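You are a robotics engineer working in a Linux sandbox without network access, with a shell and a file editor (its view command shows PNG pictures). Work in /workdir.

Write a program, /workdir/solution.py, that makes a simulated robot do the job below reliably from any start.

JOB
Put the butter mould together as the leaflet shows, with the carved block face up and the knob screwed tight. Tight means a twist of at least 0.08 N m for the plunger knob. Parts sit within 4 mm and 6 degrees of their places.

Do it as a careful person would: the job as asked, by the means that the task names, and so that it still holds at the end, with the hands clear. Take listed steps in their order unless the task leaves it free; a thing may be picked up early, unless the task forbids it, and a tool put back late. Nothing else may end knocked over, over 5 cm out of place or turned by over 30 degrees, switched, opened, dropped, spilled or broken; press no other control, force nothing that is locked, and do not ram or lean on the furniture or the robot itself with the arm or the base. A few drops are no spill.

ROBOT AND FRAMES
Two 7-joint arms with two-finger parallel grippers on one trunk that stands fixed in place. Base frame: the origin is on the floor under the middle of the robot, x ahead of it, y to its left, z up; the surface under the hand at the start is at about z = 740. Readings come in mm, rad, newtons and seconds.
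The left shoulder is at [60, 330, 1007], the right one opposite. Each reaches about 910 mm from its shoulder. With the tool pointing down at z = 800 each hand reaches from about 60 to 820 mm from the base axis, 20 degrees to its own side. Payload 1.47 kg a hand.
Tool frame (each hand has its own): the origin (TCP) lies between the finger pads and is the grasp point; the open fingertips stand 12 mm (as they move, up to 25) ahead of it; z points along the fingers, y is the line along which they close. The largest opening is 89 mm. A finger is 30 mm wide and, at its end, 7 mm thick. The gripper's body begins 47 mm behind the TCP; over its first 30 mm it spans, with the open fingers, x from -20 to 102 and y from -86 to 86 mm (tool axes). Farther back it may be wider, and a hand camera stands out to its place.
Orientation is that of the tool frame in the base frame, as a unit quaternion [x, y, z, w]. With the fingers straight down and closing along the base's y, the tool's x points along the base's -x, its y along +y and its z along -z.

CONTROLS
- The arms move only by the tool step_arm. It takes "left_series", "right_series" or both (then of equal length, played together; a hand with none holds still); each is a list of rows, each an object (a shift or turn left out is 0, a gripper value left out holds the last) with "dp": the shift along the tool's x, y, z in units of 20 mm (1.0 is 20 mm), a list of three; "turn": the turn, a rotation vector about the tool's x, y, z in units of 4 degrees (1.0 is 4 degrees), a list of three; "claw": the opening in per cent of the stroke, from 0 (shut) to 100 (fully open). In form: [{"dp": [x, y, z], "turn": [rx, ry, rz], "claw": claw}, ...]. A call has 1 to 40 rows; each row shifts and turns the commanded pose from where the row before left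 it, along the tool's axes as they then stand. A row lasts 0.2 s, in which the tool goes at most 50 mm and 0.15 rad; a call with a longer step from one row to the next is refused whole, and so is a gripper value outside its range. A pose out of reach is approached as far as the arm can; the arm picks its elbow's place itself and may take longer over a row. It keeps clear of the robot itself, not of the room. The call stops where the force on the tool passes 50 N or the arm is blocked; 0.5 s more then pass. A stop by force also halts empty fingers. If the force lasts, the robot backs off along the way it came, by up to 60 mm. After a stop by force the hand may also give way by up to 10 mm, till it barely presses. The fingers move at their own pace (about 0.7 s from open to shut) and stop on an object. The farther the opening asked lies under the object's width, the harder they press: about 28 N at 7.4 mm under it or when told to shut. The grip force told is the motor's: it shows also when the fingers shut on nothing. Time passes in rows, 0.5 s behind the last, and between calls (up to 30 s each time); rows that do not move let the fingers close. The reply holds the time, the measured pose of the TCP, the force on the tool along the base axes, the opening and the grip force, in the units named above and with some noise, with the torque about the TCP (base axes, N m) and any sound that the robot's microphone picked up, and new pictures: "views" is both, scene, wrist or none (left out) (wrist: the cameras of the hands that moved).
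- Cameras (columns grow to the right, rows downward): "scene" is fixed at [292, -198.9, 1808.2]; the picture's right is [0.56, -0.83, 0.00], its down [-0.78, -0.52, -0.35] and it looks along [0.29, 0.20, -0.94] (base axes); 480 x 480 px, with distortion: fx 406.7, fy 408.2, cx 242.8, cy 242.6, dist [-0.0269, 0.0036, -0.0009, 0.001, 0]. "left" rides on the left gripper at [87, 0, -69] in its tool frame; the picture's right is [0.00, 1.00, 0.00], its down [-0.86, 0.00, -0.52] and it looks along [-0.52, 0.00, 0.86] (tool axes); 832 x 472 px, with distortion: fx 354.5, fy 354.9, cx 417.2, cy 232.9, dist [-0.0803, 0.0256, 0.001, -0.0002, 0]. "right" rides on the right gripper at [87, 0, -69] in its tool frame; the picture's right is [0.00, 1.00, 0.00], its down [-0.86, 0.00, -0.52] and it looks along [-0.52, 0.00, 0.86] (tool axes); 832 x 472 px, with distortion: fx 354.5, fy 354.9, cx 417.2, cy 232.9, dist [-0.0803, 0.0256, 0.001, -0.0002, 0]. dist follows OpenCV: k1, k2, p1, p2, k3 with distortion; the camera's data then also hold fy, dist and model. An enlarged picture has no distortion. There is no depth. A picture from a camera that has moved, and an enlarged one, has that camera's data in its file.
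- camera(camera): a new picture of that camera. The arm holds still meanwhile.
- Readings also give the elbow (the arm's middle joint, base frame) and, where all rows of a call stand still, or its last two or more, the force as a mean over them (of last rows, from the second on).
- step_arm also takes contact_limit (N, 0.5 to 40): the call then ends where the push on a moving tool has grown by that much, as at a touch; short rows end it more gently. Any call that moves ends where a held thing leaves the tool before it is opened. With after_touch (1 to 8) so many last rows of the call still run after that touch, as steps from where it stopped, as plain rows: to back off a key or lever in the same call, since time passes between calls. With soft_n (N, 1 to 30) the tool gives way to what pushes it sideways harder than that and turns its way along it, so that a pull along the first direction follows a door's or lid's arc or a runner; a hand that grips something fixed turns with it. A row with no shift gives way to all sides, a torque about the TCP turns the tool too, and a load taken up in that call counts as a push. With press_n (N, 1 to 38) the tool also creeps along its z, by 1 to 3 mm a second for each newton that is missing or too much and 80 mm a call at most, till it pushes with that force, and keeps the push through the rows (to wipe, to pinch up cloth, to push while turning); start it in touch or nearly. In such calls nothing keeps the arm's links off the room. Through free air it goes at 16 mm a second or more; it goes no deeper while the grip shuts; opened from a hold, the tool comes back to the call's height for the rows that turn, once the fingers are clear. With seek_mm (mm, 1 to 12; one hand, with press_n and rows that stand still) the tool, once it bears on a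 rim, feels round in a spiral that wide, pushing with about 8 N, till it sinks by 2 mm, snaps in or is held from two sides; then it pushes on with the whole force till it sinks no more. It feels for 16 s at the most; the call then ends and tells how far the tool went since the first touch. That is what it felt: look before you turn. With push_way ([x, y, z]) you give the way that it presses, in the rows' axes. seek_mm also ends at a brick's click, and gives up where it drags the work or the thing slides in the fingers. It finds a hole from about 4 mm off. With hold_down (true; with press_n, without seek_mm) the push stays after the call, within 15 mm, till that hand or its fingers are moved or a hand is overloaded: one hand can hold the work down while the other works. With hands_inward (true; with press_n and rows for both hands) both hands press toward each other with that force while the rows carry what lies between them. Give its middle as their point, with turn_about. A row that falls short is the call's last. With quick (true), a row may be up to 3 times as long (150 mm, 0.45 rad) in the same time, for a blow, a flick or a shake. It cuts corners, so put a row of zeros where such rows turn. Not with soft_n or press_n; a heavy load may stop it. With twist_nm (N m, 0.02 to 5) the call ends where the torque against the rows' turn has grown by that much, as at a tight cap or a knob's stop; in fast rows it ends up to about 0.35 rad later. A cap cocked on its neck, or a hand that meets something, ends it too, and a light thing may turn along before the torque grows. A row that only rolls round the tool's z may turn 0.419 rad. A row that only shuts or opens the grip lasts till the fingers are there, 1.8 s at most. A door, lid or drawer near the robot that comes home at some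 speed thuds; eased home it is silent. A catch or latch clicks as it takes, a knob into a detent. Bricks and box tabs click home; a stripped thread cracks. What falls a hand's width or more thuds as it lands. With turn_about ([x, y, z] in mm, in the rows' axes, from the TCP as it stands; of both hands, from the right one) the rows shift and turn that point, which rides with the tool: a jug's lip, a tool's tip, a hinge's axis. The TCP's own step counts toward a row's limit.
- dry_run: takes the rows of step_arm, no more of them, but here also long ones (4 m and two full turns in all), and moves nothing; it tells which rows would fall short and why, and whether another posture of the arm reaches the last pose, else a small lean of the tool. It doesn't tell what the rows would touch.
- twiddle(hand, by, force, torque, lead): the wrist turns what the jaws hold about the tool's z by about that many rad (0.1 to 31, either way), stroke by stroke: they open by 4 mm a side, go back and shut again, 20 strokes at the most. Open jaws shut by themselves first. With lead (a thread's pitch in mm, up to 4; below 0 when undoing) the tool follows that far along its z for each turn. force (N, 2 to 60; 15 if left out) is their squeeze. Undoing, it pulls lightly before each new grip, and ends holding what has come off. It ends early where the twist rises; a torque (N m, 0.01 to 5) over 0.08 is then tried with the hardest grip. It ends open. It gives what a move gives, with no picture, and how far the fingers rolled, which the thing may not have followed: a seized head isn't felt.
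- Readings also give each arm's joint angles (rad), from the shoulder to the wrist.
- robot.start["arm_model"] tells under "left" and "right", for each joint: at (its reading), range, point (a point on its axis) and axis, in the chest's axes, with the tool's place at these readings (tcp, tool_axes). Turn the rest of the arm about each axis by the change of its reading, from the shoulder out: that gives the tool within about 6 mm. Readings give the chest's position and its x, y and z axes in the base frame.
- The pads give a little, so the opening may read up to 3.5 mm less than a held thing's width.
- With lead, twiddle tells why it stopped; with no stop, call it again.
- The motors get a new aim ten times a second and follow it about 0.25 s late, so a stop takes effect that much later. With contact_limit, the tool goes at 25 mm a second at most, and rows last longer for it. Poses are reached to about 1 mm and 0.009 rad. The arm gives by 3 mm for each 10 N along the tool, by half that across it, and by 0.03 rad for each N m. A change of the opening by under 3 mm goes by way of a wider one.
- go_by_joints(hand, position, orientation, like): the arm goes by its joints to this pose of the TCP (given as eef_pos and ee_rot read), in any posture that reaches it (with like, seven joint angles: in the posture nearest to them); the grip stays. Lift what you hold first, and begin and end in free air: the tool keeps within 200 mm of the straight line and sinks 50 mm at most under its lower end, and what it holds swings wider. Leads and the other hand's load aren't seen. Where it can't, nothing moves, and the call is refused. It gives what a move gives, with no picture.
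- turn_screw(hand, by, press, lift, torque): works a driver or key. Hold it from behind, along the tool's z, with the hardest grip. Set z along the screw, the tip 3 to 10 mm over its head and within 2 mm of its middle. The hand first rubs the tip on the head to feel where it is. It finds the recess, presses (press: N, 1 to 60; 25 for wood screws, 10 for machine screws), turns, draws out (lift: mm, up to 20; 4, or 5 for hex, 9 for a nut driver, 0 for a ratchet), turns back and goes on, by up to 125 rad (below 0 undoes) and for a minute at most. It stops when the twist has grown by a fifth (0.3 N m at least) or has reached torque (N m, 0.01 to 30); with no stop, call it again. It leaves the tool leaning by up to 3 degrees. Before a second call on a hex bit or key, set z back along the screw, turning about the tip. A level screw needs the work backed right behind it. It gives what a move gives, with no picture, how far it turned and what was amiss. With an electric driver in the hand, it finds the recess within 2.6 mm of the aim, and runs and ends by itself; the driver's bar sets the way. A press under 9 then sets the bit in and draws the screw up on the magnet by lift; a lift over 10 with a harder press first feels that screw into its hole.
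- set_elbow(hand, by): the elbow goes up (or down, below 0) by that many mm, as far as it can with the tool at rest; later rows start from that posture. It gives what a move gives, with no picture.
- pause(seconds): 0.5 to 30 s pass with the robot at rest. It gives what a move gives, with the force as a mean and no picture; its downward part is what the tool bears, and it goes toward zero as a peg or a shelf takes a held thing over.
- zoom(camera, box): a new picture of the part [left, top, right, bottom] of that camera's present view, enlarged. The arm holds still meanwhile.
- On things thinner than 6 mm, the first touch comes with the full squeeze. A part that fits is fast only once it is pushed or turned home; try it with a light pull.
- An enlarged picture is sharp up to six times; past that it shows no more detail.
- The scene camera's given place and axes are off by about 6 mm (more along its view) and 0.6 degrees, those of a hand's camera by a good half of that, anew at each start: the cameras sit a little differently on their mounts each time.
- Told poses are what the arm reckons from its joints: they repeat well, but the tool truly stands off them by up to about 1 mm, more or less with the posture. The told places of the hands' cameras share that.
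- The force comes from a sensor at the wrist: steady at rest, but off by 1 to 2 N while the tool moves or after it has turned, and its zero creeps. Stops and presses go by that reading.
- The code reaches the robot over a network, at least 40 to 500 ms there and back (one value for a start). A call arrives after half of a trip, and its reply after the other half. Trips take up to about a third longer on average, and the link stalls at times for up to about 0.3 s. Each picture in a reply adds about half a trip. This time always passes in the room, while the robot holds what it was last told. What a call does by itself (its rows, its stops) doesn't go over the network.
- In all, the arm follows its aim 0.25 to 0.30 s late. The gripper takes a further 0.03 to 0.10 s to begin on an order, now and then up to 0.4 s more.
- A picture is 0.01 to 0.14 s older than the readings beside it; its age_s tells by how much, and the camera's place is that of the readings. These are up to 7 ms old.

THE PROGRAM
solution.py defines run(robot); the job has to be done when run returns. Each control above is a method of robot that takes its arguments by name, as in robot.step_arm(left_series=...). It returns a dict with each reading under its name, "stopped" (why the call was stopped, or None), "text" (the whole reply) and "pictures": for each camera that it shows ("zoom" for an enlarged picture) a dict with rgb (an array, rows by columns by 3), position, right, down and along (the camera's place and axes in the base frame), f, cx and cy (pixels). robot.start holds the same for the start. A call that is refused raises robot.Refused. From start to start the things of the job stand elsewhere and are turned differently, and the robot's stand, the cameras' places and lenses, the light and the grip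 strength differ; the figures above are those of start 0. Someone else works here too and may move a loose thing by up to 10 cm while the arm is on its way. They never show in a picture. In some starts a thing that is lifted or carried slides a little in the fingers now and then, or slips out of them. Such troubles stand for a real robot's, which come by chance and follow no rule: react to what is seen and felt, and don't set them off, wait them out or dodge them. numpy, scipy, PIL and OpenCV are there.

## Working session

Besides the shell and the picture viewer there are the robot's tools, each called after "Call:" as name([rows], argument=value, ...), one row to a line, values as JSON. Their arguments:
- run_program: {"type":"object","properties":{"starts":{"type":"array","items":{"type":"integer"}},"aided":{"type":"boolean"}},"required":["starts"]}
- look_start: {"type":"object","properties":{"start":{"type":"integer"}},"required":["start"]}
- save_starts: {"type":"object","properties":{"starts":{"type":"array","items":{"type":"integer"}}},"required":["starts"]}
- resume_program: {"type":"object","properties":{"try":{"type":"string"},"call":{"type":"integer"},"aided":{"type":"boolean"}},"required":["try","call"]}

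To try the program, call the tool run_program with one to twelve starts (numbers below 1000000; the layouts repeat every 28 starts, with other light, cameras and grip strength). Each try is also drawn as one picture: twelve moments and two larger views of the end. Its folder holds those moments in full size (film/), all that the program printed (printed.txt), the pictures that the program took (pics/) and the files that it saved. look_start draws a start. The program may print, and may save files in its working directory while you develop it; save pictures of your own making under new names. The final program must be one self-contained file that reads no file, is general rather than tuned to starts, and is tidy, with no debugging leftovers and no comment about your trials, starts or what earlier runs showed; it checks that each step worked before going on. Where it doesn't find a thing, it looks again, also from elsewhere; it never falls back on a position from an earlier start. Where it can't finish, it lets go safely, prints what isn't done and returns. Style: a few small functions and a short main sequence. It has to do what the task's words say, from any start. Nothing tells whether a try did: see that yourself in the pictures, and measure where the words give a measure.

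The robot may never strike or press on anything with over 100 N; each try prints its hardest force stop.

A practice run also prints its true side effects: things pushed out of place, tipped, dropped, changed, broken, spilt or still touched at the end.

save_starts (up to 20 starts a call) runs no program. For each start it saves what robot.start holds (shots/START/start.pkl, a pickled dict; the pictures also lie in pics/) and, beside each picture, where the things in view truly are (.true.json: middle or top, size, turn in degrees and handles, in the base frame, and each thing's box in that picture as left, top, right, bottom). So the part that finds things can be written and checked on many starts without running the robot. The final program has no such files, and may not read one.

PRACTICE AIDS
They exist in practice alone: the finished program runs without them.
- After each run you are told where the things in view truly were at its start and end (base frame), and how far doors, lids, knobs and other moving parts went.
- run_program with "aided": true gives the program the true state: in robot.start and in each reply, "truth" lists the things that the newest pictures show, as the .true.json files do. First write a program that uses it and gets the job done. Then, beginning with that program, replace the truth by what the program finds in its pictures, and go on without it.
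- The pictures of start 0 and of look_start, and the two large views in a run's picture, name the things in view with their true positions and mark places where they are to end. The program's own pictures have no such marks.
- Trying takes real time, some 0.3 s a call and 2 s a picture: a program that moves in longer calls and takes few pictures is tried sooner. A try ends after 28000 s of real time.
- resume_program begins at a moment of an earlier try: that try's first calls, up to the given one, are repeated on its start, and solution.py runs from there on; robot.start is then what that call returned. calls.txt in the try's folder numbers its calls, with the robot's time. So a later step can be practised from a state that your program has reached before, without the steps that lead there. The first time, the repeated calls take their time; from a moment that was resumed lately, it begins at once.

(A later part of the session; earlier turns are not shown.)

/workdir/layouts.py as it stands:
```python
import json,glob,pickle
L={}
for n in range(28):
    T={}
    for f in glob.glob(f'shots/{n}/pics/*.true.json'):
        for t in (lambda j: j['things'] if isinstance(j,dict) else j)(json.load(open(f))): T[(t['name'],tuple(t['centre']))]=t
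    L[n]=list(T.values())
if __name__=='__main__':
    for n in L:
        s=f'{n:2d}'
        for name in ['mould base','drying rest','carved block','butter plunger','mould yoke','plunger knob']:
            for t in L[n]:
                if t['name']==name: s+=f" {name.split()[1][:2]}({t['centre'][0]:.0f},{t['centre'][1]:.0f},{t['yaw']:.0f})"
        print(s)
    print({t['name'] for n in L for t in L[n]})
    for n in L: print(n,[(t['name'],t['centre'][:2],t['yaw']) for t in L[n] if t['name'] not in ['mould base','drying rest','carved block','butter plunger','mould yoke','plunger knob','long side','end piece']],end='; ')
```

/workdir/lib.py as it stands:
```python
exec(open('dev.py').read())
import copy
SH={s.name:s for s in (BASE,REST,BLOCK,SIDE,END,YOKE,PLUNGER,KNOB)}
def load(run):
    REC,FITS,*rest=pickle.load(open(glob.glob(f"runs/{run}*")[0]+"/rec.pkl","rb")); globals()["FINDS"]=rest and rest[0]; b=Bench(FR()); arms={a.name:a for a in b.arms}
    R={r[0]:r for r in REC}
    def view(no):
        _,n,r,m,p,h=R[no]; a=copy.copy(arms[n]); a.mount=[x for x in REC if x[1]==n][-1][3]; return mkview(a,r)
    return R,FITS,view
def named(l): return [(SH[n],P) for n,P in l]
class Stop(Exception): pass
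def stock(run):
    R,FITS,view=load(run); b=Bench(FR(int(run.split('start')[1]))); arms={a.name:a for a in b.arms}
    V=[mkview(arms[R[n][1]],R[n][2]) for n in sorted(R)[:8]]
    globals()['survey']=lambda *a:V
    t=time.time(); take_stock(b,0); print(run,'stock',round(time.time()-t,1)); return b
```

```bash
cd /workdir && cat src/d_arm* src/e_bench*
```

```text
# ---------------------------------------------------------------- arms

STRETCH = 640.0
OPEN = 88.8


def tool_pose(xyz, yaw, tilt=0.0):
    """Fingers down, the tool's x (the camera's side) heading yaw; with tilt the fingers point towards that side."""
    return pose(xyz, vector(0, 0, yaw)) @ pose(rotvec=(np.pi, 0, 0)) @ pose(rotvec=(0, tilt, 0))


def rows_through(poses, opening=None):
    grip = {} if opening is None else {"claw": float(np.clip(100 * opening / OPEN, 0, 100))}
    return [{"dp": (step[:3, 3] / 20).tolist(), "turn": (rotvec(step) / (4 * DEG)).tolist(), **grip}
            for step in inv(poses[:-1]) @ poses[1:]]


class Arm:
    """One arm with its camera. It keeps the pose last ordered (aim), and the part held with its pose in the tool."""

    def __init__(self, robot, name):
        self.robot, self.name, self.reading = robot, name, robot.start
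        self.shoulder = np.add(robot.start["chest position"], robot.start["arm_model"][name]["point"][1])
        self.outward = np.sign(self.shoulder[1])
        self.home = tool_pose((400, 430 * self.outward, 1030), 0)
        self.aim, self.parked, self.cramped = self.tool, False, False
        self.part, self.hold, self.width = None, SAME, 0
        self.first_view = View(self)
        self.first_view.hand, lens = [], self.first_view.lens
        axes = Rotation.from_matrix(np.c_[lens["right"], lens["down"], lens["along"]])
        self.mount = self.told_mount = inv(self.tool) @ pose(lens["position"], axes.as_rotvec())

    @property
    def tool(self):
        turn = Rotation.from_quat(self.reading[self.name + "_ee_rot"])
        return pose(self.reading[self.name + "_eef_pos"], turn.as_rotvec())

    @property
    def opening(self):
        return self.reading[self.name + "_grip_width"]

    @property
    def holding(self):
        return self.part is not None and abs(self.opening - self.width + 1) < 4.5

    @property
    def pressed(self):
        return norm(self.reading[self.name + "_force"]) > 10

    @property
    def wound(self):
        """Whether the arm has drifted into a posture that leaves its joints little room."""
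        angles = np.array(self.reading[self.name + "_joint angles"])
        return abs(angles[[0, 2, 4]]).max() > 2.1 or angles[5] < -0.3

    def call(self, control, **arguments):
        try:
            self.reading = {**self.reading, **getattr(self.robot, control)(**arguments)}
        except self.robot.Refused as refusal:
            raise Trouble(f"{control} was refused: {refusal}")
        return self.reading["stopped"] or ""

    def step(self, rows, **options):
        """Plays the rows; returns whether the touch asked for ended them."""
        for first in range(0, len(rows), 40):
            stopped = self.call("step_arm", **{self.name + "_series": rows[first:first + 40]}, **options)
            slipped = self.part and not self.holding
            if "as much as was asked" in stopped and not slipped:
                return True
            if stopped or slipped:
                self.aim = self.tool
                raise Trouble(f"the {self.part.shape.name} slipped out" if slipped else f"the {self.name} arm {stopped}")
        return False

    def look(self):
        self.call("camera", camera=self.name)
        return View(self)

    def unrolled(self, xyz, axis):
        """The tool's pose with this place and axis when the last joint is near its middle."""
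        out = unit((xyz - 247 * axis - self.shoulder) * (1, 1, 0))
        x = out - (axis - (0, 0, 1)) * (out * axis).sum(-1, keepdims=True) / (1.0001 - axis[..., 2:])
        T, y = pose(xyz), unit(np.cross(axis, x))
        T[..., :3, :3] = np.stack([np.cross(y, axis), y, axis], -1)
        return T

    def roll(self, T):
        return heading(self.unrolled(T[..., :3, 3], T[..., :3, 2]).swapaxes(-1, -2) @ T)

    def wrist(self, T):
        return self.unrolled(T[..., :3, 3], T[..., :3, 2])[..., :3, :] @ (-76, 0, -247, 1)

    def stretch(self, T):
        return norm(self.wrist(T) - self.shoulder)

    def reaches(self, T, spare=0):
        wrist, axis = self.wrist(T), T[..., :3, 2]
        stretch, out = norm(wrist - self.shoulder), unit((wrist - self.shoulder) * (1, 1, 0))
        return ((stretch > 240) & (stretch < STRETCH - spare) & (wrist[..., 0] > 180) & (abs(self.roll(T)) < 140 * DEG)
                & (axis[..., 2] < -0.17) & ((axis * out).sum(-1) > -0.6) & (abs(np.cross(axis, out)[..., 2]) < 0.7))

    def path(self, goal, pace):
        """Poses along the straight line to the goal, turning the way that the last joint allows."""
        start = self.aim
        turn = norm(rotvec(inv(start) @ goal))
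        n = int(max(norm(goal[:3, 3] - start[:3, 3]), 150 * turn) / pace) + 1
        while True:
            line = np.linspace(start, goal, n + 1)
            rolls = np.linspace(self.roll(start), self.roll(goal), n + 1)
            poses = self.unrolled(line[:, :3, 3], unit(line[:, :3, 2])) @ flat(0, 0, 0, rolls)
            if norm(rotvec(inv(poses[:-1]) @ poses[1:])).max() < 0.145:
                return poses
            n += 1 + n // 8

    def follow(self, poses, opening=None, touch=None):
        """Goes through the poses. With touch (N) it returns whether it met something on a straight way."""
        self.parked = False
        if self.step(rows_through(poses, opening), **({"contact_limit": touch} if touch else {})):
            way = (poses[-1] - poses[0])[:3, 3]
            share = np.clip((self.tool - poses[0])[:3, 3] @ way / (way @ way), 0, 1)
            self.aim = poses[round(share * (len(poses) - 1))].copy()
            self.aim[:3, 3] = poses[0][:3, 3] + share * way
            return True
        off = inv(poses[-1]) @ self.tool
        self.aim = poses[-1] @ pose(0.5 * off[:3, 3], 0.5 * rotvec(off))
        return False

    def feel(self, goal, touch, pace=2):
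        return self.follow(self.path(goal, pace), touch=touch)

    def miss(self, goal):
        off = inv(goal) @ self.tool
        return norm(off[:3, 3]) + 60 * norm(rotvec(off))

    def go(self, goal, pace=35, within=3.0):
        """Moves through free air, and makes sure that the tool arrives."""
        for again in range(3):
            if self.miss(goal) > within and not (again and self.pressed):
                self.follow(self.path(goal, pace))
        if self.miss(goal) > 6:
            self.aim, self.cramped = self.tool, True
            raise Trouble(f"the {self.name} arm fell short of its aim")

    def wipe(self, poses, force):
        """Goes through level poses while it presses down lightly."""
        self.step(rows_through(poses), press_n=force, push_way=(-self.aim[2, :3]).tolist())
        self.aim = lifted(poses[-1], self.tool[2, 3] - poses[-1][2, 3])

    def grip(self, opening):
        self.step(rows_through(np.array([SAME] * 3), opening))

    def park(self):
        """Rests beside the work."""
        self.go(lifted(self.aim, max(0, 960 - self.aim[2, 3])), 40)
        self.go(self.home, 45, within=6)
        self.parked = True

    def unwind(self):
        """Rises, draws back, and goes to its resting place in a posture with the elbow up."""
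        self.cramped = False
        for way in [(0, 0, max(0, 960 - self.aim[2, 3])), (min(0, 500 - self.aim[0, 3]), 0, 0)]:
            if any(way):
                self.follow(self.path(pose(way) @ self.aim, 20))
        self.call("go_by_joints", hand=self.name, position=self.home[:3, 3].tolist(), like=[0, -0.3, 0, 2.1, 0, 1.3, 0],
                  orientation=Rotation.from_matrix(self.home[:3, :3]).as_quat().tolist())
        self.aim, self.parked = self.home, True


@functools.lru_cache
def hand_points(opening):
    """Points on the underside of the fingers, the gripper's body and the camera, in the tool frame."""
    tip, y, span = fingertip(opening), opening / 2, 45 + opening / 2
    layers = [(-16, 16, y, y + 8, tip), (-9, 9, y, y + 13, tip - 10), (-16, 16, y, y + 8, tip - 20),
              (-17, 17, y, y + 22, tip - 38), (-22, 22, 0, span, -45), (22, 104, 0, 45, -45),
              (-45, 104, 0, span, -80), (-50, 104, 0, 50, -130), *((-61, -48, 0, 24, z) for z in (-84, -100, -116, -132))]
    return np.array([(x, side * y, z) for x0, x1, y0, y1, z in layers for side in (-1, 1)
                     for x in np.linspace(x0, x1, 2 + int((x1 - x0) // max(12, 5 - z / 5)))
                     for y in np.linspace(y0, y1, 2 + int((y1 - y0) // max(12, 5 - z / 5)))])


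def clearance(arm, heights, poses, points):
    """How far the wrist, and these points of the tool, stay over what stands under them at each pose."""
    ball = np.vstack([60 * bearing(np.arange(8) * np.pi / 4) - (0, 0, 45), (0, 0, -75)])
    points = np.concatenate([apply(poses, points), arm.wrist(poses)[:, None] + ball], 1)
    return (points[..., 2] - TABLE - heights[cells(points)]).min(1)


# ---------------------------------------------------------------- the bench

RACK = [(END, flat(0, -75, 6)), (END, flat(0, -25, 6)), (SIDE, flat(0, 25, 6, np.pi)), (SIDE, flat(0, 75, 6, np.pi))]
SURVEY = [((600, 350, 1040), 0, 36), ((510, 310, 1060), 95, 12), ((600, 80, 1040), -23, 28), ((480, -120, 1060), -100, 15)]


class Thing:
    """A shape where it was last seen, with the parts that sit in it."""

    def __init__(self, shape, T, fitted=()):
        self.shape, self.pose, self.fitted, self.lost = shape, T, list(fitted), False

    @property
    def items(self):
        return [(self.shape, SAME), *self.fitted]


class Bench:
    """The two arms and what is known of the things on the table."""

    def __init__(self, robot):
        self.arms, self.random = [Arm(robot, name) for name in ("left", "right")], np.random.default_rng(0)
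        self.things, self.base, self.rest, self.busy, self.tight = [], None, None, None, False
        self.unknown = self.clutter = None

    def others(self, *but):
        return [item for thing in self.things if not (thing in but or thing.lost) for item in placed(thing.pose, thing.items)]

    def relief(self, *but):
        """The height of what stands on each cell. A thing that is lost may be anywhere near its last place."""
        lost = [item for thing in self.things if thing.lost and thing not in but for item in placed(thing.pose, thing.items)]
        return np.maximum(footprint(self.others(*but)), cv2.dilate(footprint(lost), np.ones((75, 75))))

    def heights(self, margin, *but, over=2.5):
        heights = grown(self.relief(*but), margin)
        return heights + over * (heights > 0)

    def nearest_arm(self, point):
        return min(self.arms, key=lambda arm: norm(point - arm.shoulder))

    def make_room(self, arm):
        for other in self.arms:
            if other is not arm and not other.parked:
                other.park()


def travel(bench, arm, goal, opening=None):
    """Up, across over what stands on the way, and down to the goal. A part is carried low, so that it cannot fall far."""
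    bench.make_room(arm)
    if arm.wound and not arm.part:
        arm.unwind()
    points = hand_points(round(max(arm.opening, opening or 0)))
    if arm.part:
        points = np.vstack([points, apply(arm.hold, arm.part.shape.sample)])
    poses = arm.path(goal, 15 if arm.part else 32)
    safe = poses[:, 2, 3] + 15 - clearance(arm, bench.heights(12, arm.part, over=9), poses, points)
    safe = grey_closing(safe, 5) if arm.part else np.maximum(safe.max(), poses[:, 2, 3])
    safe[[0, -1]] = np.maximum(safe, poses[:, 2, 3])[[0, -1]]
    rows = np.arange(len(poses))
    poses[:, 2, 3] = (safe - 30 * abs(rows[:, None] - rows)).max(1)
    arm.go(poses[0], 15)
    arm.follow(np.concatenate([[arm.aim], poses[1:]]), opening)
    arm.go(poses[-1])
    arm.go(goal, 15)


def survey(bench, offset=(0, 0, 0)):
    """Pictures of the whole table from both hands."""
    views = []
    for arm, ((x, y, z), yaw, tilt) in itertools.product(bench.arms, SURVEY):
        travel(bench, arm, tool_pose(np.add((x, y * arm.outward, z), offset), yaw * arm.outward * DEG, tilt * DEG), 10)
        views.append(arm.look())
    return views


def look_round(bench, point):
    """Pictures of a place from four sides."""
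    arm, views = bench.nearest_arm(point), []
    out = (point - arm.shoulder) * (1, 1, 0)
    for yaw in np.arctan2(out[1], out[0]) + (np.array([-110, -37, 37, 110]) + bench.random.uniform(-8, 8)) * DEG:
        spot = out + 70 * bearing(yaw)
        spot = unit(spot) * np.clip(norm(spot), 380, 620)
        tilt = np.clip(31 * DEG + np.arctan(((out - spot) @ bearing(yaw) - 87) / 260), 0, 40 * DEG)
        travel(bench, arm, tool_pose((*(arm.shoulder + spot)[:2], 965), yaw, tilt), OPEN)
        views.append(arm.look())
    return views


def map_table(views, known):
    """The cells where neither a known thing nor bare table is seen, and those of them where something else stands."""
    def patches(grid):
        return cv2.morphologyEx(np.uint8(grid), cv2.MORPH_OPEN, np.ones((9, 9)))

    wood, other, green = level(views, 0)
    unknown = (green == 0) & (grown(footprint(known), 20) == 0)
    outlines, _ = cv2.findContours(patches(green > 0), cv2.RETR_EXTERNAL, cv2.CHAIN_APPROX_SIMPLE)
    table = cv2.fillConvexPoly(np.zeros(green.shape, np.uint8), cv2.convexHull(max(outlines, key=cv2.contourArea)), 1)
    return patches(unknown), patches(unknown & (wood + other > 0) & table)


def take_stock(bench, offset):
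    """Finds the parts, and whatever else stands on the table."""
    bench.things = []
    views = survey(bench, offset)
    base, _ = detect(views, wood_map(views), [(BASE, SAME)], [])
    for arm in bench.arms:
        calibrate(arm, views, [([(BASE, SAME)], base)])
    wood = wood_map(views)
    for shape in (BASE, REST, PLUNGER, BLOCK, YOKE, YOKE, KNOB):
        thing = Thing(shape, SAME, RACK if shape is REST else ())
        thing.pose, share = detect(views, wood, thing.items, bench.others())
        if share < SURE:
            raise Trouble(f"the {shape.name} is not found")
        bench.things.append(thing)
    for arm in bench.arms:
        calibrate(arm, views, [(thing.items, thing.pose) for thing in bench.things])
    for thing in bench.things:
        thing.pose, _ = fit(views, thing.items, thing.pose, bench.others(thing), (3, 3, 0, 0, 0, 2))
    bench.base, bench.rest = bench.things[:2]
    bench.unknown, bench.clutter = map_table(views, bench.others())


def settled(shape, T):
    """The pose without the slight lean and height that a fit leaves on a thing that rests squarely."""
    k = abs(T[2, :3]).argmax()
    level_it = np.cross(T[:3, k] * np.sign(T[2, k]), (0, 0, 1))
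    if norm(level_it) * norm(shape.bounds[1] - shape.middle) < 1.8:
        T = about(apply(T, shape.middle), pose(rotvec=level_it)) @ T
    low = apply(T, shape.points)[:, 2].min() - TABLE
    return lifted(T, -low) if low < 2.5 else T


def recheck(bench, views, thing):
    """The thing's best pose near its last one, and the share that agrees. What is hidden counts as unmoved."""
    others, tilt = bench.others(thing), 0 if thing.shape in (BASE, REST) else 1.5
    marks = agreement(views, placed(thing.pose, thing.items), others)
    if len(marks) < 150 or marks.mean() > 0.8:
        return thing.pose, 1
    return refit(views, thing.items, thing.pose, others, (3, 3, 0.5 + tilt, tilt, tilt, 2))


def update(bench, views, things):
    """Checks each of these things against where it should be, and finds those that are not there."""
    shares = {}
    for thing in things:
        T, shares[thing] = (thing.pose, -1) if thing.lost else recheck(bench, views, thing)
        thing.lost = shares[thing] < 0.7
        thing.pose = thing.pose if thing.lost else settled(thing.shape, T)
    for thing in sorted((thing for thing in things if thing.lost), key=shares.get):
        others = bench.others()
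        T, share = recheck(bench, views, thing) if shares[thing] > 0.3 else (thing.pose, 0)  # it may have been hidden
        if share < 0.7:
            found = (detect(views, wood_map(views), thing.items, others) if thing.shape in (BASE, REST)
                     else find(views, thing.shape, apply(thing.pose, thing.shape.middle), others, bench.clutter))
            T, share = max(found, (T, share + 0.1), key=lambda f: f[1])
        if share > SURE + 0.1:
            thing.pose, _ = fit(views, thing.items, settled(thing.shape, T), others, (2, 2, 0, 0, 0, 1))
            thing.lost = False


def look_again(bench, point):
    """Finds out how things stand round this point, and all over the table if something is not there."""
    def close(things):
        return [thing for thing in things if thing.lost or norm((thing.pose[:3, 3] - point)[:2]) < 330]

    views = look_round(bench, point)
    update(bench, views, close([bench.base, bench.rest]))
    if not bench.base.lost:
        bench.things += [Thing(*item) for item in placed(bench.base.pose, bench.base.fitted)]
        bench.base.fitted = []
    update(bench, views, close(bench.things[2:]))
    lost = [thing for thing in bench.things if thing.lost]
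    if lost:
        update(bench, survey(bench, bench.random.uniform(-20, 20, 3)), lost)
```

```bash
cd /workdir && cat src/f_hand* src/f_shift*
```

```text
# ---------------------------------------------------------------- handling

# A grip: the tool's pose in the part's frame before and after the fingers shut, the width held, the opening before.
Grip = collections.namedtuple("Grip", "start held width opening")
BACK = pose((0, 0, -45))


def is_clear(bench, arm, heights, poses, opening):
    """Whether the hand at each pose keeps off the table and all that stands on it."""
    clear, points = np.ones(len(poses), bool), hand_points(round(opening))
    for some in (points[::9], points):
        clear[clear] = clearance(arm, heights, poses[clear], some) > 1.5
    clear[clear] = ~bench.clutter[cells(apply(poses[clear], points[::3]))].any(1)
    return clear


def pick(bench, arm, part, grip):
    """Looks at the part from close by, and grips it."""
    bench.busy, name, others = part, part.shape.name, bench.others(part)
    travel(bench, arm, part.pose @ grip.start @ BACK, grip.opening)
    T, share = refit([arm.look()], part.items, part.pose, others, (3, 3, 0.3, 0, 0, 2.5))
    if share < SURE:
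        raise Trouble(f"the {name} is not where it was")
    part.pose = lifted(T, (part.pose - T)[2, 3])
    goal = part.pose @ grip.start
    arm.go(goal @ BACK)
    if arm.feel(goal, 6, 5) and arm.miss(goal) > 4:
        arm.go(goal @ BACK, 15)
        raise Trouble(f"the fingers met something on their way to the {name}")
    arm.grip(grip.width - 9)
    arm.part, arm.width = part, grip.width
    arm.hold = inv(arm.tool) @ goal @ inv(grip.held)
    if not arm.holding:
        release(arm, grip.opening)
        raise Trouble(f"the fingers did not get the {name}")
    T, _ = fit([arm.look()], part.items, goal @ inv(grip.held), others, (1.5, 1.5, 0.7, 0.1, 0.1, 1))
    arm.hold = inv(arm.tool) @ T


def release(arm, opening):
    """Lets go of the part, and draws the hand back."""
    arm.part.pose, arm.part = arm.tool @ arm.hold, None
    arm.grip(opening)
    arm.go(arm.aim @ BACK, 10)


def refit_hold(bench, arm, view):
    """Measures how the part sits in the fingers, where it may have slid."""
    part = arm.part
    spin, nod = (2 if part.shape in kinds else 0.15 for kinds in ([PLUNGER, KNOB], [KNOB]))
    part.pose, share = refit([view], part.items, view.tool @ arm.hold, bench.others(part),
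                             (2.5, 0.7, 2.5, nod, 2.5, spin), view.tool, sinks=range(0, 25, 6))
    arm.hold = inv(view.tool) @ part.pose
    return share


def carry(bench, arm, goal):
    """Brings the held part to this pose; before it comes down, it looks whether the part has slid."""
    travel(bench, arm, lifted(goal @ inv(arm.hold), 14))
    refit_hold(bench, arm, arm.look())
    arm.go(goal @ inv(arm.hold), 6)


def set_down(bench, arm, goal):
    """Sets the held part down on the table, at this pose."""
    part = arm.part
    carry(bench, arm, lifted(goal, 10))
    arm.feel(lifted(arm.aim, -16), 3)
    release(arm, arm.width + 14)
    part.pose = goal


def spots_for(bench, arm, part, lie, held, start):
    """Free places where the hand, with this grip, can set the part down in this lie; the handiest first."""
    spots = GRID[::12, ::12].reshape(-1, 2)
    room = distance_to(bench.relief(part) + bench.unknown)
    spots = spots[(room[cells(spots)] > 40) & (norm(spots - arm.shoulder[:2]) < 760)]
    goals = (flat(*spots.T, 0)[:, None] @ flat(0, 0, 0, np.arange(18) * 20 * DEG) @ lie).reshape(-1, 4, 4)
    goals = goals[arm.reaches(goals @ held, 30) & arm.reaches(lifted(goals @ held @ BACK, 30), 30)]
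    tools, gaps = goals @ held, room[cells(apply(goals, part.shape.sample[::5]))].min(1, initial=60)
    aslant = abs(np.cross(tools[:, :3, 2], unit(tools[:, :3, 3] - arm.shoulder))[:, 2])
    cost = (norm((tools - start)[:, :2, 3]) + 40 * abs(arm.roll(tools) - arm.roll(start)) + 0.5 * abs(arm.stretch(tools) - 480)
            + 300 * aslant - 3 * gaps + bench.random.uniform(0, 30, len(goals)))
    goals = goals[gaps > 25][np.argsort(cost[gaps > 25])[:1500]]
    return goals[is_clear(bench, arm, bench.heights(15, part), goals @ held, 70)]


# ---------------------------------------------------------------- bringing a part upright and within reach

def round_clamps(height, width, face, least):
    return [(flat(0, 0, height, turn * DEG), width, face, least) for turn in range(0, 180, 30)]


# Where a part may be pinched: a frame whose y runs from pad to pad, the width, the face, the least share to cover.
ALONG_Z, ALONG_X = (np.pi / 2, 0, 0), (0, 0, np.pi / 2)
CLAMPS = {
    BLOCK: [(pose((0, 0, 8)), 51, (99, 16), 0.1), (pose((0, 0, 8), ALONG_Z), 16, (99, 51), 0.2)],
    SIDE: [(pose((0, 0, 30)), 13, (180, 60), 0.2), (pose((0, 0, 30), ALONG_Z), 60, (130, 13), 0.15)],
    END: [(pose((0, 0, 32)), 12, (59, 64), 0.15), (pose((0, 0, 32), ALONG_X), 58.8, (12, 64), 0.1),
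          (pose((0, 0, 32), ALONG_Z), 64, (59, 12), 0.1)],
    YOKE: [(pose((0, 0, 41)), 16, (102, 34), 0.2), (pose((0, 0, 41), ALONG_Z), 34, (79, 16), 0.15)],
    PLUNGER: [(pose((0, 0, 6)), 50.4, (98, 12), 0.2), (pose((0, 0, 6), ALONG_Z), 12.2, (98, 50), 0.2),
              *round_clamps(42, 24, (7, 48), 0.4)],
    KNOB: [(pose((0, 0, 19.5), ALONG_Z), 39, (18, 18), 0.5), *round_clamps(25.5, 42, (10, 10), 0.6)]}
# How a part can rest on the table: turned about its x and y (degrees), and so many regrips from upright.
SQUARE = [(0, 0, 0), (0, 90, 1), (0, -90, 1), (90, 0, 2), (-90, 0, 2), (180, 0, 2)]
LIES = {PLUNGER: [(0, 0, 0), (104, 0, 1), (-104, 0, 1), (0, 124, 2), (0, -124, 2)],
        KNOB: [(0, 0, 0), (0, 75, 1), (0, -75, 1), (75, 0, 1), (-75, 0, 1), (180, 0, 2)]}


@functools.lru_cache
def resting(shape):
    """The shape's pose in each of its lies, and the regrips that each needs."""
    x, y, regrips = np.transpose(LIES.get(shape, SQUARE))
    poses = pose(rotvec=vector(x, y, 0) * DEG) @ pose(-shape.middle)
    return lifted(poses, TABLE - apply(poses, shape.points)[..., 2].min(1)), regrips


@functools.lru_cache
def pinches(width, face, least):
    """Tool poses, in a clamp's frame, that put the pads on its face; and how weak each hold is."""
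    random, n = np.random.default_rng(0), 40000
    pad = vector(*np.ix_(np.linspace(-13, 13, 7), [0], np.linspace(-38, -3, 9))).reshape(-1, 3)
    tips = random.uniform(-1, 1, (n, 3)) * (min(face[0] / 2 + 18, 80), 0, face[1] / 2 + 18)
    poses = pose(tips, vector(0, random.uniform(-np.pi, np.pi, n), 0)) @ flat(0, 0, 0, random.integers(2, size=n) * np.pi)
    points = apply(np.float32(poses), np.float32(pad))[..., ::2]
    on = (np.array(face) / 8 + 0.5 - abs(points) / 4).clip(0, 1).prod(-1)
    share = on.sum(1) / on.sum(1).max()
    lever = norm((points * on[..., None]).sum(1) / (on.sum(1, keepdims=True) + 1e-9))
    return (poses @ pose((0, 0, -fingertip(width))))[share > least], (40 * (1 - share) + 0.7 * lever)[share > least]


def touches_hand(points, opening):
    """Whether any of the points, in the tool frame, lies in the fingers, the gripper's body or its camera."""
    return within([*fingers(round(opening)).solids, box((-46, 106), 100, (-138, -42)), box(124, 50, (-138, -80))], points).any(-1)


@functools.lru_cache
def grips(shape):
    """For each clamp its width and its grips, with their costs and the best lie in which each can set the part down."""
    found = []
    for frame, width, face, least in CLAMPS[shape]:
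        held, weak = pinches(width, face, least)
        free = ~touches_hand(apply(np.float32(inv(frame @ held)), np.float32(shape.sample[::3])), width + 8)
        held, costs = frame @ held[free], []
        for T, regrips in zip(*resting(shape)):
            tools = T @ held
            low = (tools[:, 2, :3] @ hand_points(round(width + 14)).T).min(1) + tools[:, 2, 3] - TABLE
            wrist = tools[:, 2, 3] - TABLE - 247 * tools[:, 2, 2] - 76 * np.sin(lean(tools))
            can = (low > 2) & (wrist > 85) & (tools[:, 2, 2] < -0.25)
            costs.append(np.where(can, weak[free] + (lean(tools) / DEG) ** 2 / 60 + 500 * regrips, np.inf))
        can = np.isfinite(costs).any(0)
        found.append((width, held[can], np.min(costs, 0)[can], np.argmin(costs, 0)[can]))
    return found


def takes(bench, part, T, regrips=3, margin=5, askew=0.0):
    """Ways to take the part at T and leave it under so many regrips from upright: (arm, grip, lie), the best first."""
    shape, heights, found = part.shape, bench.heights(margin, part, over=min(2.5, 2 * margin - 4)), []
    turned = about(apply(T, shape.middle), flat(0, 0, 0, askew)) @ T
    for arm, (width, held, costs, lies) in itertools.product(bench.arms, grips(shape)):
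        opening = min(OPEN, width / np.cos(askew) + 36 * np.tan(abs(askew)) + 3.2 * margin)
        tools = turned @ held
        left = np.flatnonzero((resting(shape)[1][lies] < regrips) & (tools[:, 2, 2] < -0.25))
        if askew:  # the pads must meet the part's long faces, so that it turns between them
            tips = held[left, :3] @ (0, 0, fingertip(width), 1)
            stagger = width * np.tan(abs(askew))
            left = left[(stagger < 15) & (abs(tips[:, 0]) + stagger / 2 + 12 < shape.bounds[1, 0])]
        for poses in (tools, lifted(tools, 30), tools @ BACK):
            left = left[arm.reaches(poses[left], 4)]
        for poses in (tools, tools @ pose((0, 0, -20)), tools @ BACK):
            left = left[is_clear(bench, arm, heights, poses[left], opening)]
        cost = costs[left] + (lean(tools[left]) / DEG) ** 2 / 60 + 5 * abs(arm.roll(tools[left]))
        cost += bench.random.uniform(0, 6, len(left))
        for lie in np.unique(lies[left]):
            best = (k for k in np.argsort(cost) if lies[left[k]] == lie)
            free = (k for k in itertools.islice(best, 60) if not touches_hand(apply(inv(tools[left[k]]) @ T, shape.skin[::5]), opening))
            found += [(cost[k], arm, Grip(inv(T) @ tools[left[k]], held[left[k]], width, opening), lie)
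                      for k in itertools.islice(free, 2)]
    return [way[1:] for way in sorted(found, key=lambda way: way[0])]


def plan_shift(bench, part, wanted):
    """An arm, a grip and a goal that leave the part upright where it is wanted, or a regrip nearer to that."""
    poses, regrips = resting(part.shape)
    for margin, askew in [(5, 0), (2.5, 0), *((4, turn * DEG) for turn in (-15, 15, -28, 28, -40, 40)), (1.5, 0)]:
        for arm, grip, lie in takes(bench, part, part.pose, 3, margin, askew)[:12]:
            goals = spots_for(bench, arm, part, poses[lie], grip.held, part.pose @ grip.start)
            for goal in goals[(np.arange(25) ** 2 * len(goals)) // 625] if lie and len(goals) else goals:
                if takes(bench, part, goal, regrips[lie]) if lie else wanted(goal):
                    return arm, grip, goal


def plan_drag(bench, part):
    """An arm, its pose with the shut fingertips on the part's top, and a way that leads nearer or into the open."""
    points, middle = apply(part.pose, part.shape.skin), apply(part.pose, part.shape.core).mean(0)
    top = np.r_[middle[:2], points[norm((points - middle)[:, :2]) < 12, 2].max()]
    taken, heights = bench.relief(part) + bench.unknown, bench.heights(4, part)
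    ways = np.vstack([length * bearing(np.arange(18) * 20 * DEG) for length in (70, 100, 130)])
    gaps = (distance_to(taken) - distance_to(taken == 0))[cells(np.linspace(0, ways, 12)[:, :, None] + points[::40])]
    squeeze = (gaps[0].clip(max=10) - gaps).max((0, 2))
    reach = np.min([norm((top + ways - arm.shoulder)[:, :2]) for arm in bench.arms], 0)
    cost = 5 * squeeze.clip(3) - gaps[-1].min(1).clip(max=60) + reach.clip(600) + bench.random.uniform(0, 8, len(ways))
    for way, tilt, turn, arm in itertools.product(ways[np.argsort(cost)[:15]], (10, 45), (0, -45, 45, -90, 90), bench.arms):
        yaw = np.arctan2(*(top - arm.shoulder)[1::-1]) + turn * DEG
        T = tool_pose(top - 7 * bearing(yaw), yaw, tilt * DEG) @ pose((16, 0, -fingertip(0)))
        poses = pose(np.linspace(0, way, 12)) @ T
        if arm.reaches(poses, -9 if tilt > 30 else 20).all() and is_clear(bench, arm, heights, poses, 0).all():
            return arm, T, way
    raise Trouble(f"no hand can take the {part.shape.name}")


def drag(bench, part):
    """Slides a part that is too far off or too hemmed in to be gripped."""
    arm, T, way = plan_drag(bench, part)
    travel(bench, arm, lifted(T, 12), 0)
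    if arm.feel(lifted(T, -8), 3):
        arm.wipe(arm.path(pose(way) @ arm.aim, 5), 5)
        part.pose = pose(way) @ part.pose
    arm.go(lifted(arm.aim, 40), 15)
    look_again(bench, part.pose[:3, 3])


def shift_part(bench, part, wanted):
    """Brings a part one step nearer to standing upright at a spot that passes the wanted test."""
    bench.busy = part
    plan = plan_shift(bench, part, wanted)
    if plan:
        arm, grip, goal = plan
        pick(bench, arm, part, grip)
        set_down(bench, arm, goal)
    else:
        drag(bench, part)
```

```bash
cd /workdir && cat src/g_job*; cat dbg.py; cat t23.py
```

```text
# ---------------------------------------------------------------- the mould

ORDER = BLOCK, SIDE, SIDE, END, END, YOKE, YOKE, PLUNGER, KNOB
# The places of each kind of part in the base's frame; how far over its place it begins to go in, and waits.
PLACES = {BLOCK: [flat(0, 0, 26)], SIDE: [flat(0, -32.5, 22), flat(0, 32.5, 22, np.pi)],
          END: [flat(x, 0, 30, np.pi / 2) for x in (-56.2, 56.2)], YOKE: [flat(x, 0, 53, np.pi / 2) for x in (-76.2, 76.2)],
          PLUNGER: [flat(0, 0, 42)], KNOB: [flat(0, 0, 109.4)]}
ENTRY = {BLOCK: 4, SIDE: 20, END: 52, YOKE: 29, PLUNGER: 52, KNOB: 11.6}
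HOVER = {BLOCK: 18, SIDE: 28, END: 64, YOKE: 47, PLUNGER: 66, KNOB: 40}
# A part that stops less than this short of its place is past every rim: it has only slid in the fingers.
PAST_RIMS = {BLOCK: 2, SIDE: 5, END: 8, YOKE: 2.5, PLUNGER: 8}
# The grip on an upright part: width between the pads, height of the fingertips on the part, spare opening.
GRASP = {BASE: (50.8, 24.5, 7), BLOCK: (51, 4, 16), SIDE: (13, 32, 16), END: (12, 36, 16),
         YOKE: (16, 45.5, 18), PLUNGER: (24, 44, 18), KNOB: (42, 12, 18)}


def upright_grip(shape, yaw, shift=0.0):
    width, height, spare = GRASP[shape]
    T = tool_pose(vector(shift, 0, height + fingertip(width)), yaw)
    return Grip(T, T, width, width + spare)


def base_moves(bench):
    """The best way to slide the base: its goal, grip and arm, the loose parts in the way, and the lane that it needs."""
    base = bench.base
    shifts = np.array([(0, 0, 0)] + [(x - base.pose[0, 3], y - base.pose[1, 3], turn) for x in range(340, 641, 20)
                                     for y in range(-120, 121, 20) for turn in range(-90, 91, 15)])

    def slid(share):
        return flat(*(base.pose[:2, 3] + share * shifts[:, :2]).T, TABLE, heading(base.pose) + share * shifts[:, 2] * DEG)

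    goals = slid(1)
    used = apply(goals, [(76, 0, 0), (-76, 0, 0), (0, 33, 0), (0, -33, 0)])
    reach = np.max([norm((used - arm.shoulder)[..., :2]).max(1) for arm in bench.arms], 0)
    cost = reach.clip(600) + 0.2 * norm(shifts[:, :2]) + 0.2 * abs(shifts[:, 2]) + 30 * shifts.any(1)
    rim = BASE.outline(np.array([300, 0, 300]), 12)[0]
    swept = np.array([np.float32(apply(slid(share), rim[rim[:, 2] == 0])[..., :2]) for share in np.linspace(0, 1, 14)])
    loose, under = bench.things[2:], cells(swept)

    def meets(grid):
        gaps = distance_to(grid)[under].min(2)
        return (gaps < np.minimum(gaps[0] - 2, 15)).any(0)

    blocked = np.array([meets(footprint(placed(thing.pose, thing.items))) for thing in loose])
    barred = meets(bench.unknown + footprint(bench.others(base, *loose))) | (reach > 680)
    for k in np.argsort(cost + 150 * blocked.sum(0) + 1e4 * barred)[:(~barred).sum()]:
        if k == 0:
            return None
        for arm, shift, yaw in itertools.product(bench.arms, (-70, 70), (0, np.pi)):
            grip = upright_grip(BASE, yaw, shift)
            tools = np.array([base.pose, goals[k]]) @ grip.held
            if arm.reaches(lifted(tools, 45), 4).all() and arm.stretch(tools).min() > 270 and np.ptp(arm.roll(tools)) < np.pi:
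                in_way = [thing for thing, hit in zip(loose, blocked[:, k]) if hit]
                return goals[k], grip, arm, in_way, cv2.convexHull(swept[:, k].reshape(-1, 2))


def place_base(bench):
    """Takes a step towards having the base where both hands reach all of it; returns whether it is there."""
    move = base_moves(bench)
    if not move:
        return True
    goal, grip, arm, in_way, lane = move
    if in_way:
        shift_part(bench, in_way[0], lambda T: cv2.pointPolygonTest(lane, tuple(T[:2, 3]), True) < -85)
        return False
    pick(bench, arm, bench.base, grip)
    arm.follow(arm.path(goal @ inv(bench.base.pose) @ arm.aim, 8))
    release(arm, grip.opening)
    bench.base.pose = goal
    sight_base(bench, arm.look())
    return True


def sight_base(bench, view):
    """The base's pose as this view shows it."""
    base = bench.base
    T, share = fit([view], base.items, base.pose, bench.others(base), (2, 2, 1, 0.15, 0.15, 0.8))
    if share < 0.72:
        base.lost = True
        raise Trouble("the mould is not where it was")
    base.pose = flat(*T[:2, 3], TABLE, heading(T))
    return T


def open_places(bench, shape):
    """The places still open for this kind of part, in each way round that it may sit."""
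    taken = [T[:3, 3] for kind, T in bench.base.fitted if kind is shape]
    turns = {SIDE: [0], KNOB: np.arange(24) * 15 * DEG}.get(shape, [0, np.pi])
    return np.array([T @ flat(0, 0, 0, turn) for T in PLACES[shape] for turn in turns
                     if all(norm(T[:3, 3] - other) > 20 for other in taken)])


def seat_of(bench, part, height=2.0):
    """The part's pose in the base's frame, if it sits in an open place."""
    for place in open_places(bench, part.shape):
        off = inv(bench.base.pose @ place) @ part.pose
        turn = rotvec(off) * (1, 1, 0.3 if part.shape is KNOB else 1)
        if norm(off[:2, 3]) < 3.5 and -5 < off[2, 3] < height and norm(turn) < 4 * DEG and not part.lost:
            return place @ flat(*off[:2, 3].clip(-1, 1), 0, heading(off).clip(-DEG, DEG))


def missing(bench):
    """Counts the parts that are seen in their places as fitted, and lists the kinds still to go in."""
    for part in bench.things[2:]:
        seat = seat_of(bench, part)
        if seat is not None and (bench.tight or part.shape is not KNOB):
            bench.things.remove(part)
            bench.base.fitted.append((part.shape, seat))
    left = list(ORDER)
    for shape, _ in bench.base.fitted:
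        left.remove(shape)
    return left


def on_thread(bench, part):
    return part.shape is KNOB and seat_of(bench, part, ENTRY[KNOB] - 3) is not None


def strays(bench):
    """The loose parts that lie on the mould, the topmost first."""
    def over_base(part):
        return BASE.contains(apply(inv(bench.base.pose) @ part.pose, part.shape.sample) * (1.02, 1.03, 0)).any()

    found = [part for part in bench.things[2:] if over_base(part) and not (part.lost or on_thread(bench, part))]
    return sorted(found, key=lambda part: -apply(part.pose, part.shape.middle)[2])


def loose_part(bench, shape):
    """A part of this kind from the table, else from the rest."""
    if not any(thing.shape is shape for thing in bench.things):
        rest = bench.rest
        _, T = rest.fitted.pop([kind for kind, _ in rest.fitted].index(shape))
        bench.things.append(Thing(shape, rest.pose @ T))
    return next(thing for thing in bench.things if thing.shape is shape)


def choose(bench, heights, shape, T):
    """The arm, grip and place that take an upright part at T straight into the mould, if there are any."""
    yaws = np.arange(0, 360, 15 if shape in (PLUNGER, KNOB) else 180) * DEG
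    shifts, places, plans = 25 * np.cos(yaws) * (shape is SIDE), open_places(bench, shape), []
    grip = upright_grip(shape, yaws, shifts)
    starts, ends = T @ grip.held, lifted(bench.base.pose @ places[:, None] @ grip.held, HOVER[shape])
    for arm in bench.arms if T[2, 2] > 0.99999 else ():
        can = arm.reaches(lifted(starts, 70)) & is_clear(bench, arm, heights, starts, grip.opening)
        for place, tools in zip(places, ends) if can.any() else ():
            cost = (arm.roll(starts) ** 2 + arm.roll(tools) ** 2 + abs(np.sin(2 * yaws)) * (shape is PLUNGER)
                    + np.maximum(arm.stretch(starts), arm.stretch(tools)) / 50)
            plans += [(cost[k], arm, k, place) for k in np.flatnonzero(can & arm.reaches(tools))]
    if plans:
        _, arm, k, place = min(plans, key=lambda plan: plan[0])
        return arm, upright_grip(shape, yaws[k], shifts[k]), place


def line_up(bench, arm, place):
    """From one picture of both the held part and the mould, brings the part just over its place.

    Returns the tool's pose with the part in its place.
    """
    shape = arm.part.shape
    view = arm.look()
    if refit_hold(bench, arm, view) < 0.5:
        raise Trouble(f"the {shape.name} is not seen as it should sit in the hand")
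    goal = upright(sight_base(bench, view) @ place) @ inv(arm.hold)
    arm.go(lifted(goal, ENTRY[shape] + 4), 5, within=1)
    return goal


def jiggle(arm):
    """Circles under a light push, so that a part which rests on a rim finds its way in."""
    angle = np.linspace(0, 6 * np.pi, 31)
    size = np.sin(angle / 6)
    arm.wipe(arm.aim @ pose(2.2 * size[:, None] * bearing(angle), vector(0, 0, 0.7 * DEG * size * np.sin(1.6 * angle))), 4)


def insert(bench, arm, place):
    """Lowers the held part into its place, feeling its way."""
    shape = arm.part.shape
    for _ in range(2):
        goal = line_up(bench, arm, place)
        for jiggles in range(3):
            if jiggles:
                jiggle(arm)
            arm.feel(lifted(arm.aim, goal[2, 3] - 4 - arm.aim[2, 3]), 4)
            if arm.tool[2, 3] - goal[2, 3] < (PAST_RIMS[shape] if jiggles else 2):
                return
        arm.go(lifted(goal, HOVER[shape]), 6)
    raise Trouble(f"the {shape.name} does not go in")


def set_on_thread(bench, arm, place):
    """Sets the held knob on the plunger's thread."""
    goal = line_up(bench, arm, place)
    if norm(arm.hold[:2, 3]) > 1.5 or lean(arm.hold) > 2.5 * DEG:
        raise Trouble("the knob sits askew in the fingers")
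    if not arm.feel(lifted(goal, ENTRY[KNOB] - 6), 4, 1):
        raise Trouble("the knob does not meet the thread")


def tighten(bench, arm):
    """Turns the held knob until the twist rises to well over what counts as tight."""
    for _ in range(5):
        stopped = arm.call("twiddle", hand=arm.name, by=20, force=15, torque=0.15, lead=2)
        bench.tight, arm.aim = "torque asked" in stopped, arm.tool
        if bench.tight:
            return


def fit_part(bench, shape):
    """Puts a part of this kind in its place, or first brings it to where a hand can do so."""
    in_way = strays(bench)
    part = bench.busy = in_way[0] if in_way else loose_part(bench, shape)
    if part.lost or bench.base.lost:
        raise Trouble(f"the {shape.name if part.lost else 'mould'} is not found")
    heights = bench.heights(5, part)
    plan = part.shape is shape and len(in_way) < 2 and choose(bench, heights, shape, part.pose)
    if not plan:
        shift_part(bench, part, lambda T: choose(bench, heights, part.shape, T))
        return in_way and look_again(bench, bench.base.pose[:3, 3])
    arm, grip, place = plan
    started = on_thread(bench, part)
    pick(bench, arm, part, grip)
    if not started:
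        carry(bench, arm, lifted(bench.base.pose @ place, HOVER[shape]))
        (set_on_thread if shape is KNOB else insert)(bench, arm, place)
    if shape is KNOB:
        tighten(bench, arm)
        release(arm, grip.opening)
        part.pose = bench.base.pose @ place
        return look_again(bench, part.pose[:3, 3])
    release(arm, grip.width + 8)
    view = arm.look()
    seen = sight_base(bench, view)
    T, share = fit([view], part.items, seen @ place, bench.others(part), (1, 1, 1.5, 0.7, 0.7, 1))
    part.pose = bench.base.pose @ inv(seen) @ T
    if share < 0.7 or seat_of(bench, part) is None:
        raise Trouble(f"the {shape.name} is not seen in its place")


def free_hands(bench):
    """Sets down what a hand still holds, and notes what has slipped out of it."""
    for arm in bench.arms:
        part = arm.part
        if part and not arm.holding:
            part.pose, part.lost, arm.part = arm.tool @ arm.hold, True, None
        elif part is bench.base and part:
            release(arm, GRASP[BASE][0] + GRASP[BASE][2])
            part.pose = flat(*part.pose[:2, 3], TABLE, heading(part.pose))
        elif part:
            lie = max(resting(part.shape)[0], key=lambda T: T[2, :3] @ (arm.tool @ arm.hold)[2, :3])
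            goals = spots_for(bench, arm, part, lie, inv(arm.hold), arm.tool)
            set_down(bench, arm, goals[0]) if len(goals) else release(arm, arm.width + 14)


def recover(bench):
    """Frees the hands, and looks how things stand where the trouble arose."""
    for arm in bench.arms:
        if arm.cramped and arm.part is not bench.base:
            arm.unwind()
    free_hands(bench)
    suspect = next((thing for thing in bench.things if thing.lost), bench.busy)
    look_again(bench, apply(suspect.pose, suspect.shape.middle))


def look_over(bench):
    """Takes stock of the table, from other viewpoints if something is not found."""
    for offset in [(0, 0, 0), (25, -30, -20), (-40, 40, 10), (0, -70, -40)]:
        try:
            for arm in bench.arms:
                arm.unwind()
            return take_stock(bench, offset)
        except Trouble as trouble:
            print(trouble)
    raise Trouble("the parts are not all found, so nothing is put together")


def assemble(bench):
    """Works through the leaflet's steps; after any trouble it looks again and goes on from what it sees."""
    attempts, left, troubled = collections.Counter(), ORDER, False
    while attempts[len(left)] < 20:
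        attempts[len(left)] += 1
        try:
            if troubled:
                recover(bench)
            troubled, left = False, missing(bench)
            if not left:
                return
            if bench.base.fitted or place_base(bench):
                fit_part(bench, left[0])
        except Trouble as trouble:
            print(trouble)
            troubled = True
    raise Trouble("still to be fitted: " + ", ".join(shape.name for shape in left))


def withdraw(bench):
    """Leaves the hands empty and clear of the work."""
    with contextlib.suppress(Trouble):
        free_hands(bench)
    for arm in bench.arms:
        with contextlib.suppress(Trouble):
            arm.park()


def run(robot):
    bench = Bench(robot)
    try:
        look_over(bench)
        assemble(bench)
        print("The mould is together, and the knob is tight.")
    except Trouble as trouble:
        print("Not done:", trouble)
    withdraw(bench)


# ======== development wrapper
import pickle, time, sys, traceback, io, base64, zlib
np.set_printoptions(precision=2, suppress=True, linewidth=200)
_run, _call, _fit, _look, _find, _follow = run, Arm.call, fit, Arm.look, find, Arm.follow
LOG = open('log.txt', 'w'); T0 = time.time(); REC = []; N = [0]; FITS = []; FINDS = []; LAST = [None]
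_print = print
def log(*a): _print(*a, file=LOG, flush=True)
def print(*a): _print(f'[{N[0]}]', *[str(x)[:110] for x in a]); log('>>', *a)
def stack(): return '/'.join(f.name for f in traceback.extract_stack()[:-2] if f.name not in ('run', '<module>', 'step', 'call', '<lambda>', '<genexpr>', '<listcomp>', 'g', 'assemble', 'fit_part', 'follow') and f.name[0] != '_' and 'solution' in f.filename)
def _c(self, control, **kw):
    N[0] += 1
    r = _call(self, control, **kw); R = self.reading; LAST[0] = R
    if control != 'camera':
        n = len(kw.get(self.name + '_series', []))
        log(N[0], f"{R['time_s']:.0f}s/{time.time()-T0:.0f}", self.name[0], stack(), n, self.tool[:3, 3], 'F', np.round(R[self.name + '_force'], 1), 'M', np.round(R[self.name + '_wrist_torque'], 2), 'w', self.opening, R[self.name + '_finger_force'], (r or '').replace('the force on the tool changed by as much as was asked', 'TOUCH').split('; the comm')[0][:110], R.get('sound', ''))
    return r
def _truth(shape, P, tag):
    c = apply(P, shape.middle)
    for t in sorted([t for t in LAST[0].get('truth', []) if shape.name in t['name']], key=lambda t: norm(c - t['centre']))[:1]:
        log('   truth', tag, shape.name, 'off', t['centre'] - c, 'tilt', t.get('tilt'), 'mine', round(np.arccos(P[2, 2].clip(-1, 1)) / DEG, 1), 'yaw', t['yaw'], 'mine', round(heading(P) / DEG, 1))
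def _l(self):
    v = _look(self); v.no = N[0]
    if self.part: _truth(self.part.shape, self.tool @ self.hold, 'held')
    REC.append((N[0], self.name, dict(self.reading), self.mount, self.part and self.part.shape.name, self.hold)); return v
def _n(items): return [(s.name, P) for s, P in items]
def _f(views, items, T, others=(), *a):
    U, share = _fit(views, items, T, others, *a)
    st = stack()
    if 'take_stock' not in st and 'detect' not in st and 'find' not in st:
        d = inv(T) @ U
        log('   fit', st.split('/')[-1], views[0].no, items[0][0].name, f'{share:.2f}', d[:3, 3], rotvec(d) / DEG)
        FITS.append((views[0].no, _n(items), T, U, _n(others), a))
    return U, share
def _fi(views, shape, near, others, *a):
    t = time.process_time(); U, share = _find(views, shape, near, others, *a)
    log('   FIND', [v.no for v in views], shape.name, f'{share:.2f}', apply(U, shape.middle), 'near', near, f'cpu {time.process_time()-t:.0f}'); _truth(shape, U, 'found')
    FINDS.append(([v.no for v in views], shape.name, near, _n(others), U, share)); return U, share
DROPS = {}
def _fo(self, poses, opening=None, touch=None):
    if self.part and len(poses) > 6 and stack().endswith('travel') and 'shift_part' not in stack() and 'recover' not in stack() and DROPS.get(self.part.shape.name):
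        share, up, tilt = DROPS[self.part.shape.name].pop(0)
        if not share: return _follow(self, poses, opening, touch)
        _follow(self, poses[:max(2, int(share * len(poses)) if share > 0 else len(poses) + share)])
        if up or tilt: self.go(lifted(self.aim, up) @ pose(rotvec=(tilt * DEG, 0, 0)))
        log('   TEST DROP'); self.grip(OPEN)
    return _follow(self, poses, opening, touch)
Arm.call, Arm.look, Arm.follow, fit, find = _c, _l, _fo, _f, _fi
SHAPES = {s.name: s for s in (BASE, REST, BLOCK, SIDE, END, YOKE, PLUNGER, KNOB)}
class _P(pickle.Pickler):
    def persistent_id(self, o):
        if isinstance(o, Shape): return 'S' + o.name if o.name in SHAPES else 'N'
        if isinstance(o, type) and o.__name__ in ('Arm', 'Bench', 'Thing'): return 'C' + o.__name__
        if isinstance(o, View): return 'N'
        if o is ROBOT[0]: return 'R'
        if isinstance(o, dict) and 'rgb' in o: return 'N'
class _U(pickle.Unpickler):
    def persistent_load(self, p): return {'S': lambda: SHAPES[p[1:]], 'C': lambda: globals()[p[1:]], 'N': lambda: None, 'R': lambda: ROBOT[0]}[p[0]]()
ROBOT = [None]
def save(bench):
    f = io.BytesIO(); _P(f).dump(bench); open(f'state{N[0]}.b64', 'wb').write(base64.b64encode(zlib.compress(f.getvalue())))
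def saving(f):
    def g(bench, *a):
        log('== state', N[0], f.__name__, a and a[0].name, f'cpu {time.process_time():.0f}'); save(bench); return f(bench, *a)
    return g
def _timed(f):
    def g(*a):
        t = time.process_time(); r = f(*a); log('   plan', a[1].shape.name, apply(a[1].pose, a[1].shape.middle), 'up', a[1].pose[2, :3], '->', r and (r[0].name, r[1].width, 'lean', round(lean(a[1].pose @ r[1].start) / DEG), round(lean(r[2] @ r[1].held) / DEG), apply(r[2], a[1].shape.middle), 'up', r[2][2, :3]), f'cpu {time.process_time()-t:.0f}'); return r
    return g
fit_part, place_base, recover, plan_shift = saving(fit_part), saving(place_base), saving(recover), _timed(plan_shift)
def run(robot):
    ROBOT[0] = robot
    try:
        if RESUME:
            N[0] = RESUME[0]; bench = _U(io.BytesIO(zlib.decompress(base64.b64decode(RESUME[1])))).load()
            if len(RESUME) > 2: recover(bench)
            assemble(bench)
            for arm in bench.arms: arm.park()
        else: _run(robot)
    except Exception: _print(''.join(l for l in traceback.format_exc().splitlines(True) if l.strip(' ^~\n'))[-700:])
    pickle.dump((REC, FITS, FINDS), open('rec.pkl', 'wb'))
    _print(f'real {time.time()-T0:.0f} cpu {time.process_time():.0f}')
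exec(open('lib.py').read())
run='031_start54'; R,F,view=load(run); b=Bench(FR(26))
arms={a.name:a for a in b.arms}; nos=sorted(R)[:8]
V=[view(n) for n in nos]
from layouts import L
ys=[flat(*t['centre'][:2],TABLE,t['yaw']*DEG) for t in L[26] if 'yoke' in t['name']]
w=wood_map(V)
for T in ys: print(T[:2,3],fit(V,[(YOKE,SAME)],T,[],(4,4,0,0,0,4))[1], w[footprint([(YOKE,T)])>0].mean())
print([(g[:2,3],round(heading(g)/DEG)) for g in guesses(np.float32(w),[(YOKE,SAME)],np.pi,8)])
ims=[draw(v,[(YOKE,T) for T in ys],scale=1) if len(v.visible([(YOKE,T) for T in ys],[])[0]) else None for v in V[4:]]
ims=[i for i in ims if i is not None]+[cv2.cvtColor(np.uint8(w*150+(footprint([(YOKE,T) for T in ys])>0)*100)[::-1,::-1],cv2.COLOR_GRAY2BGR)]
sheet(ims,'v/a.png',2,760)
```

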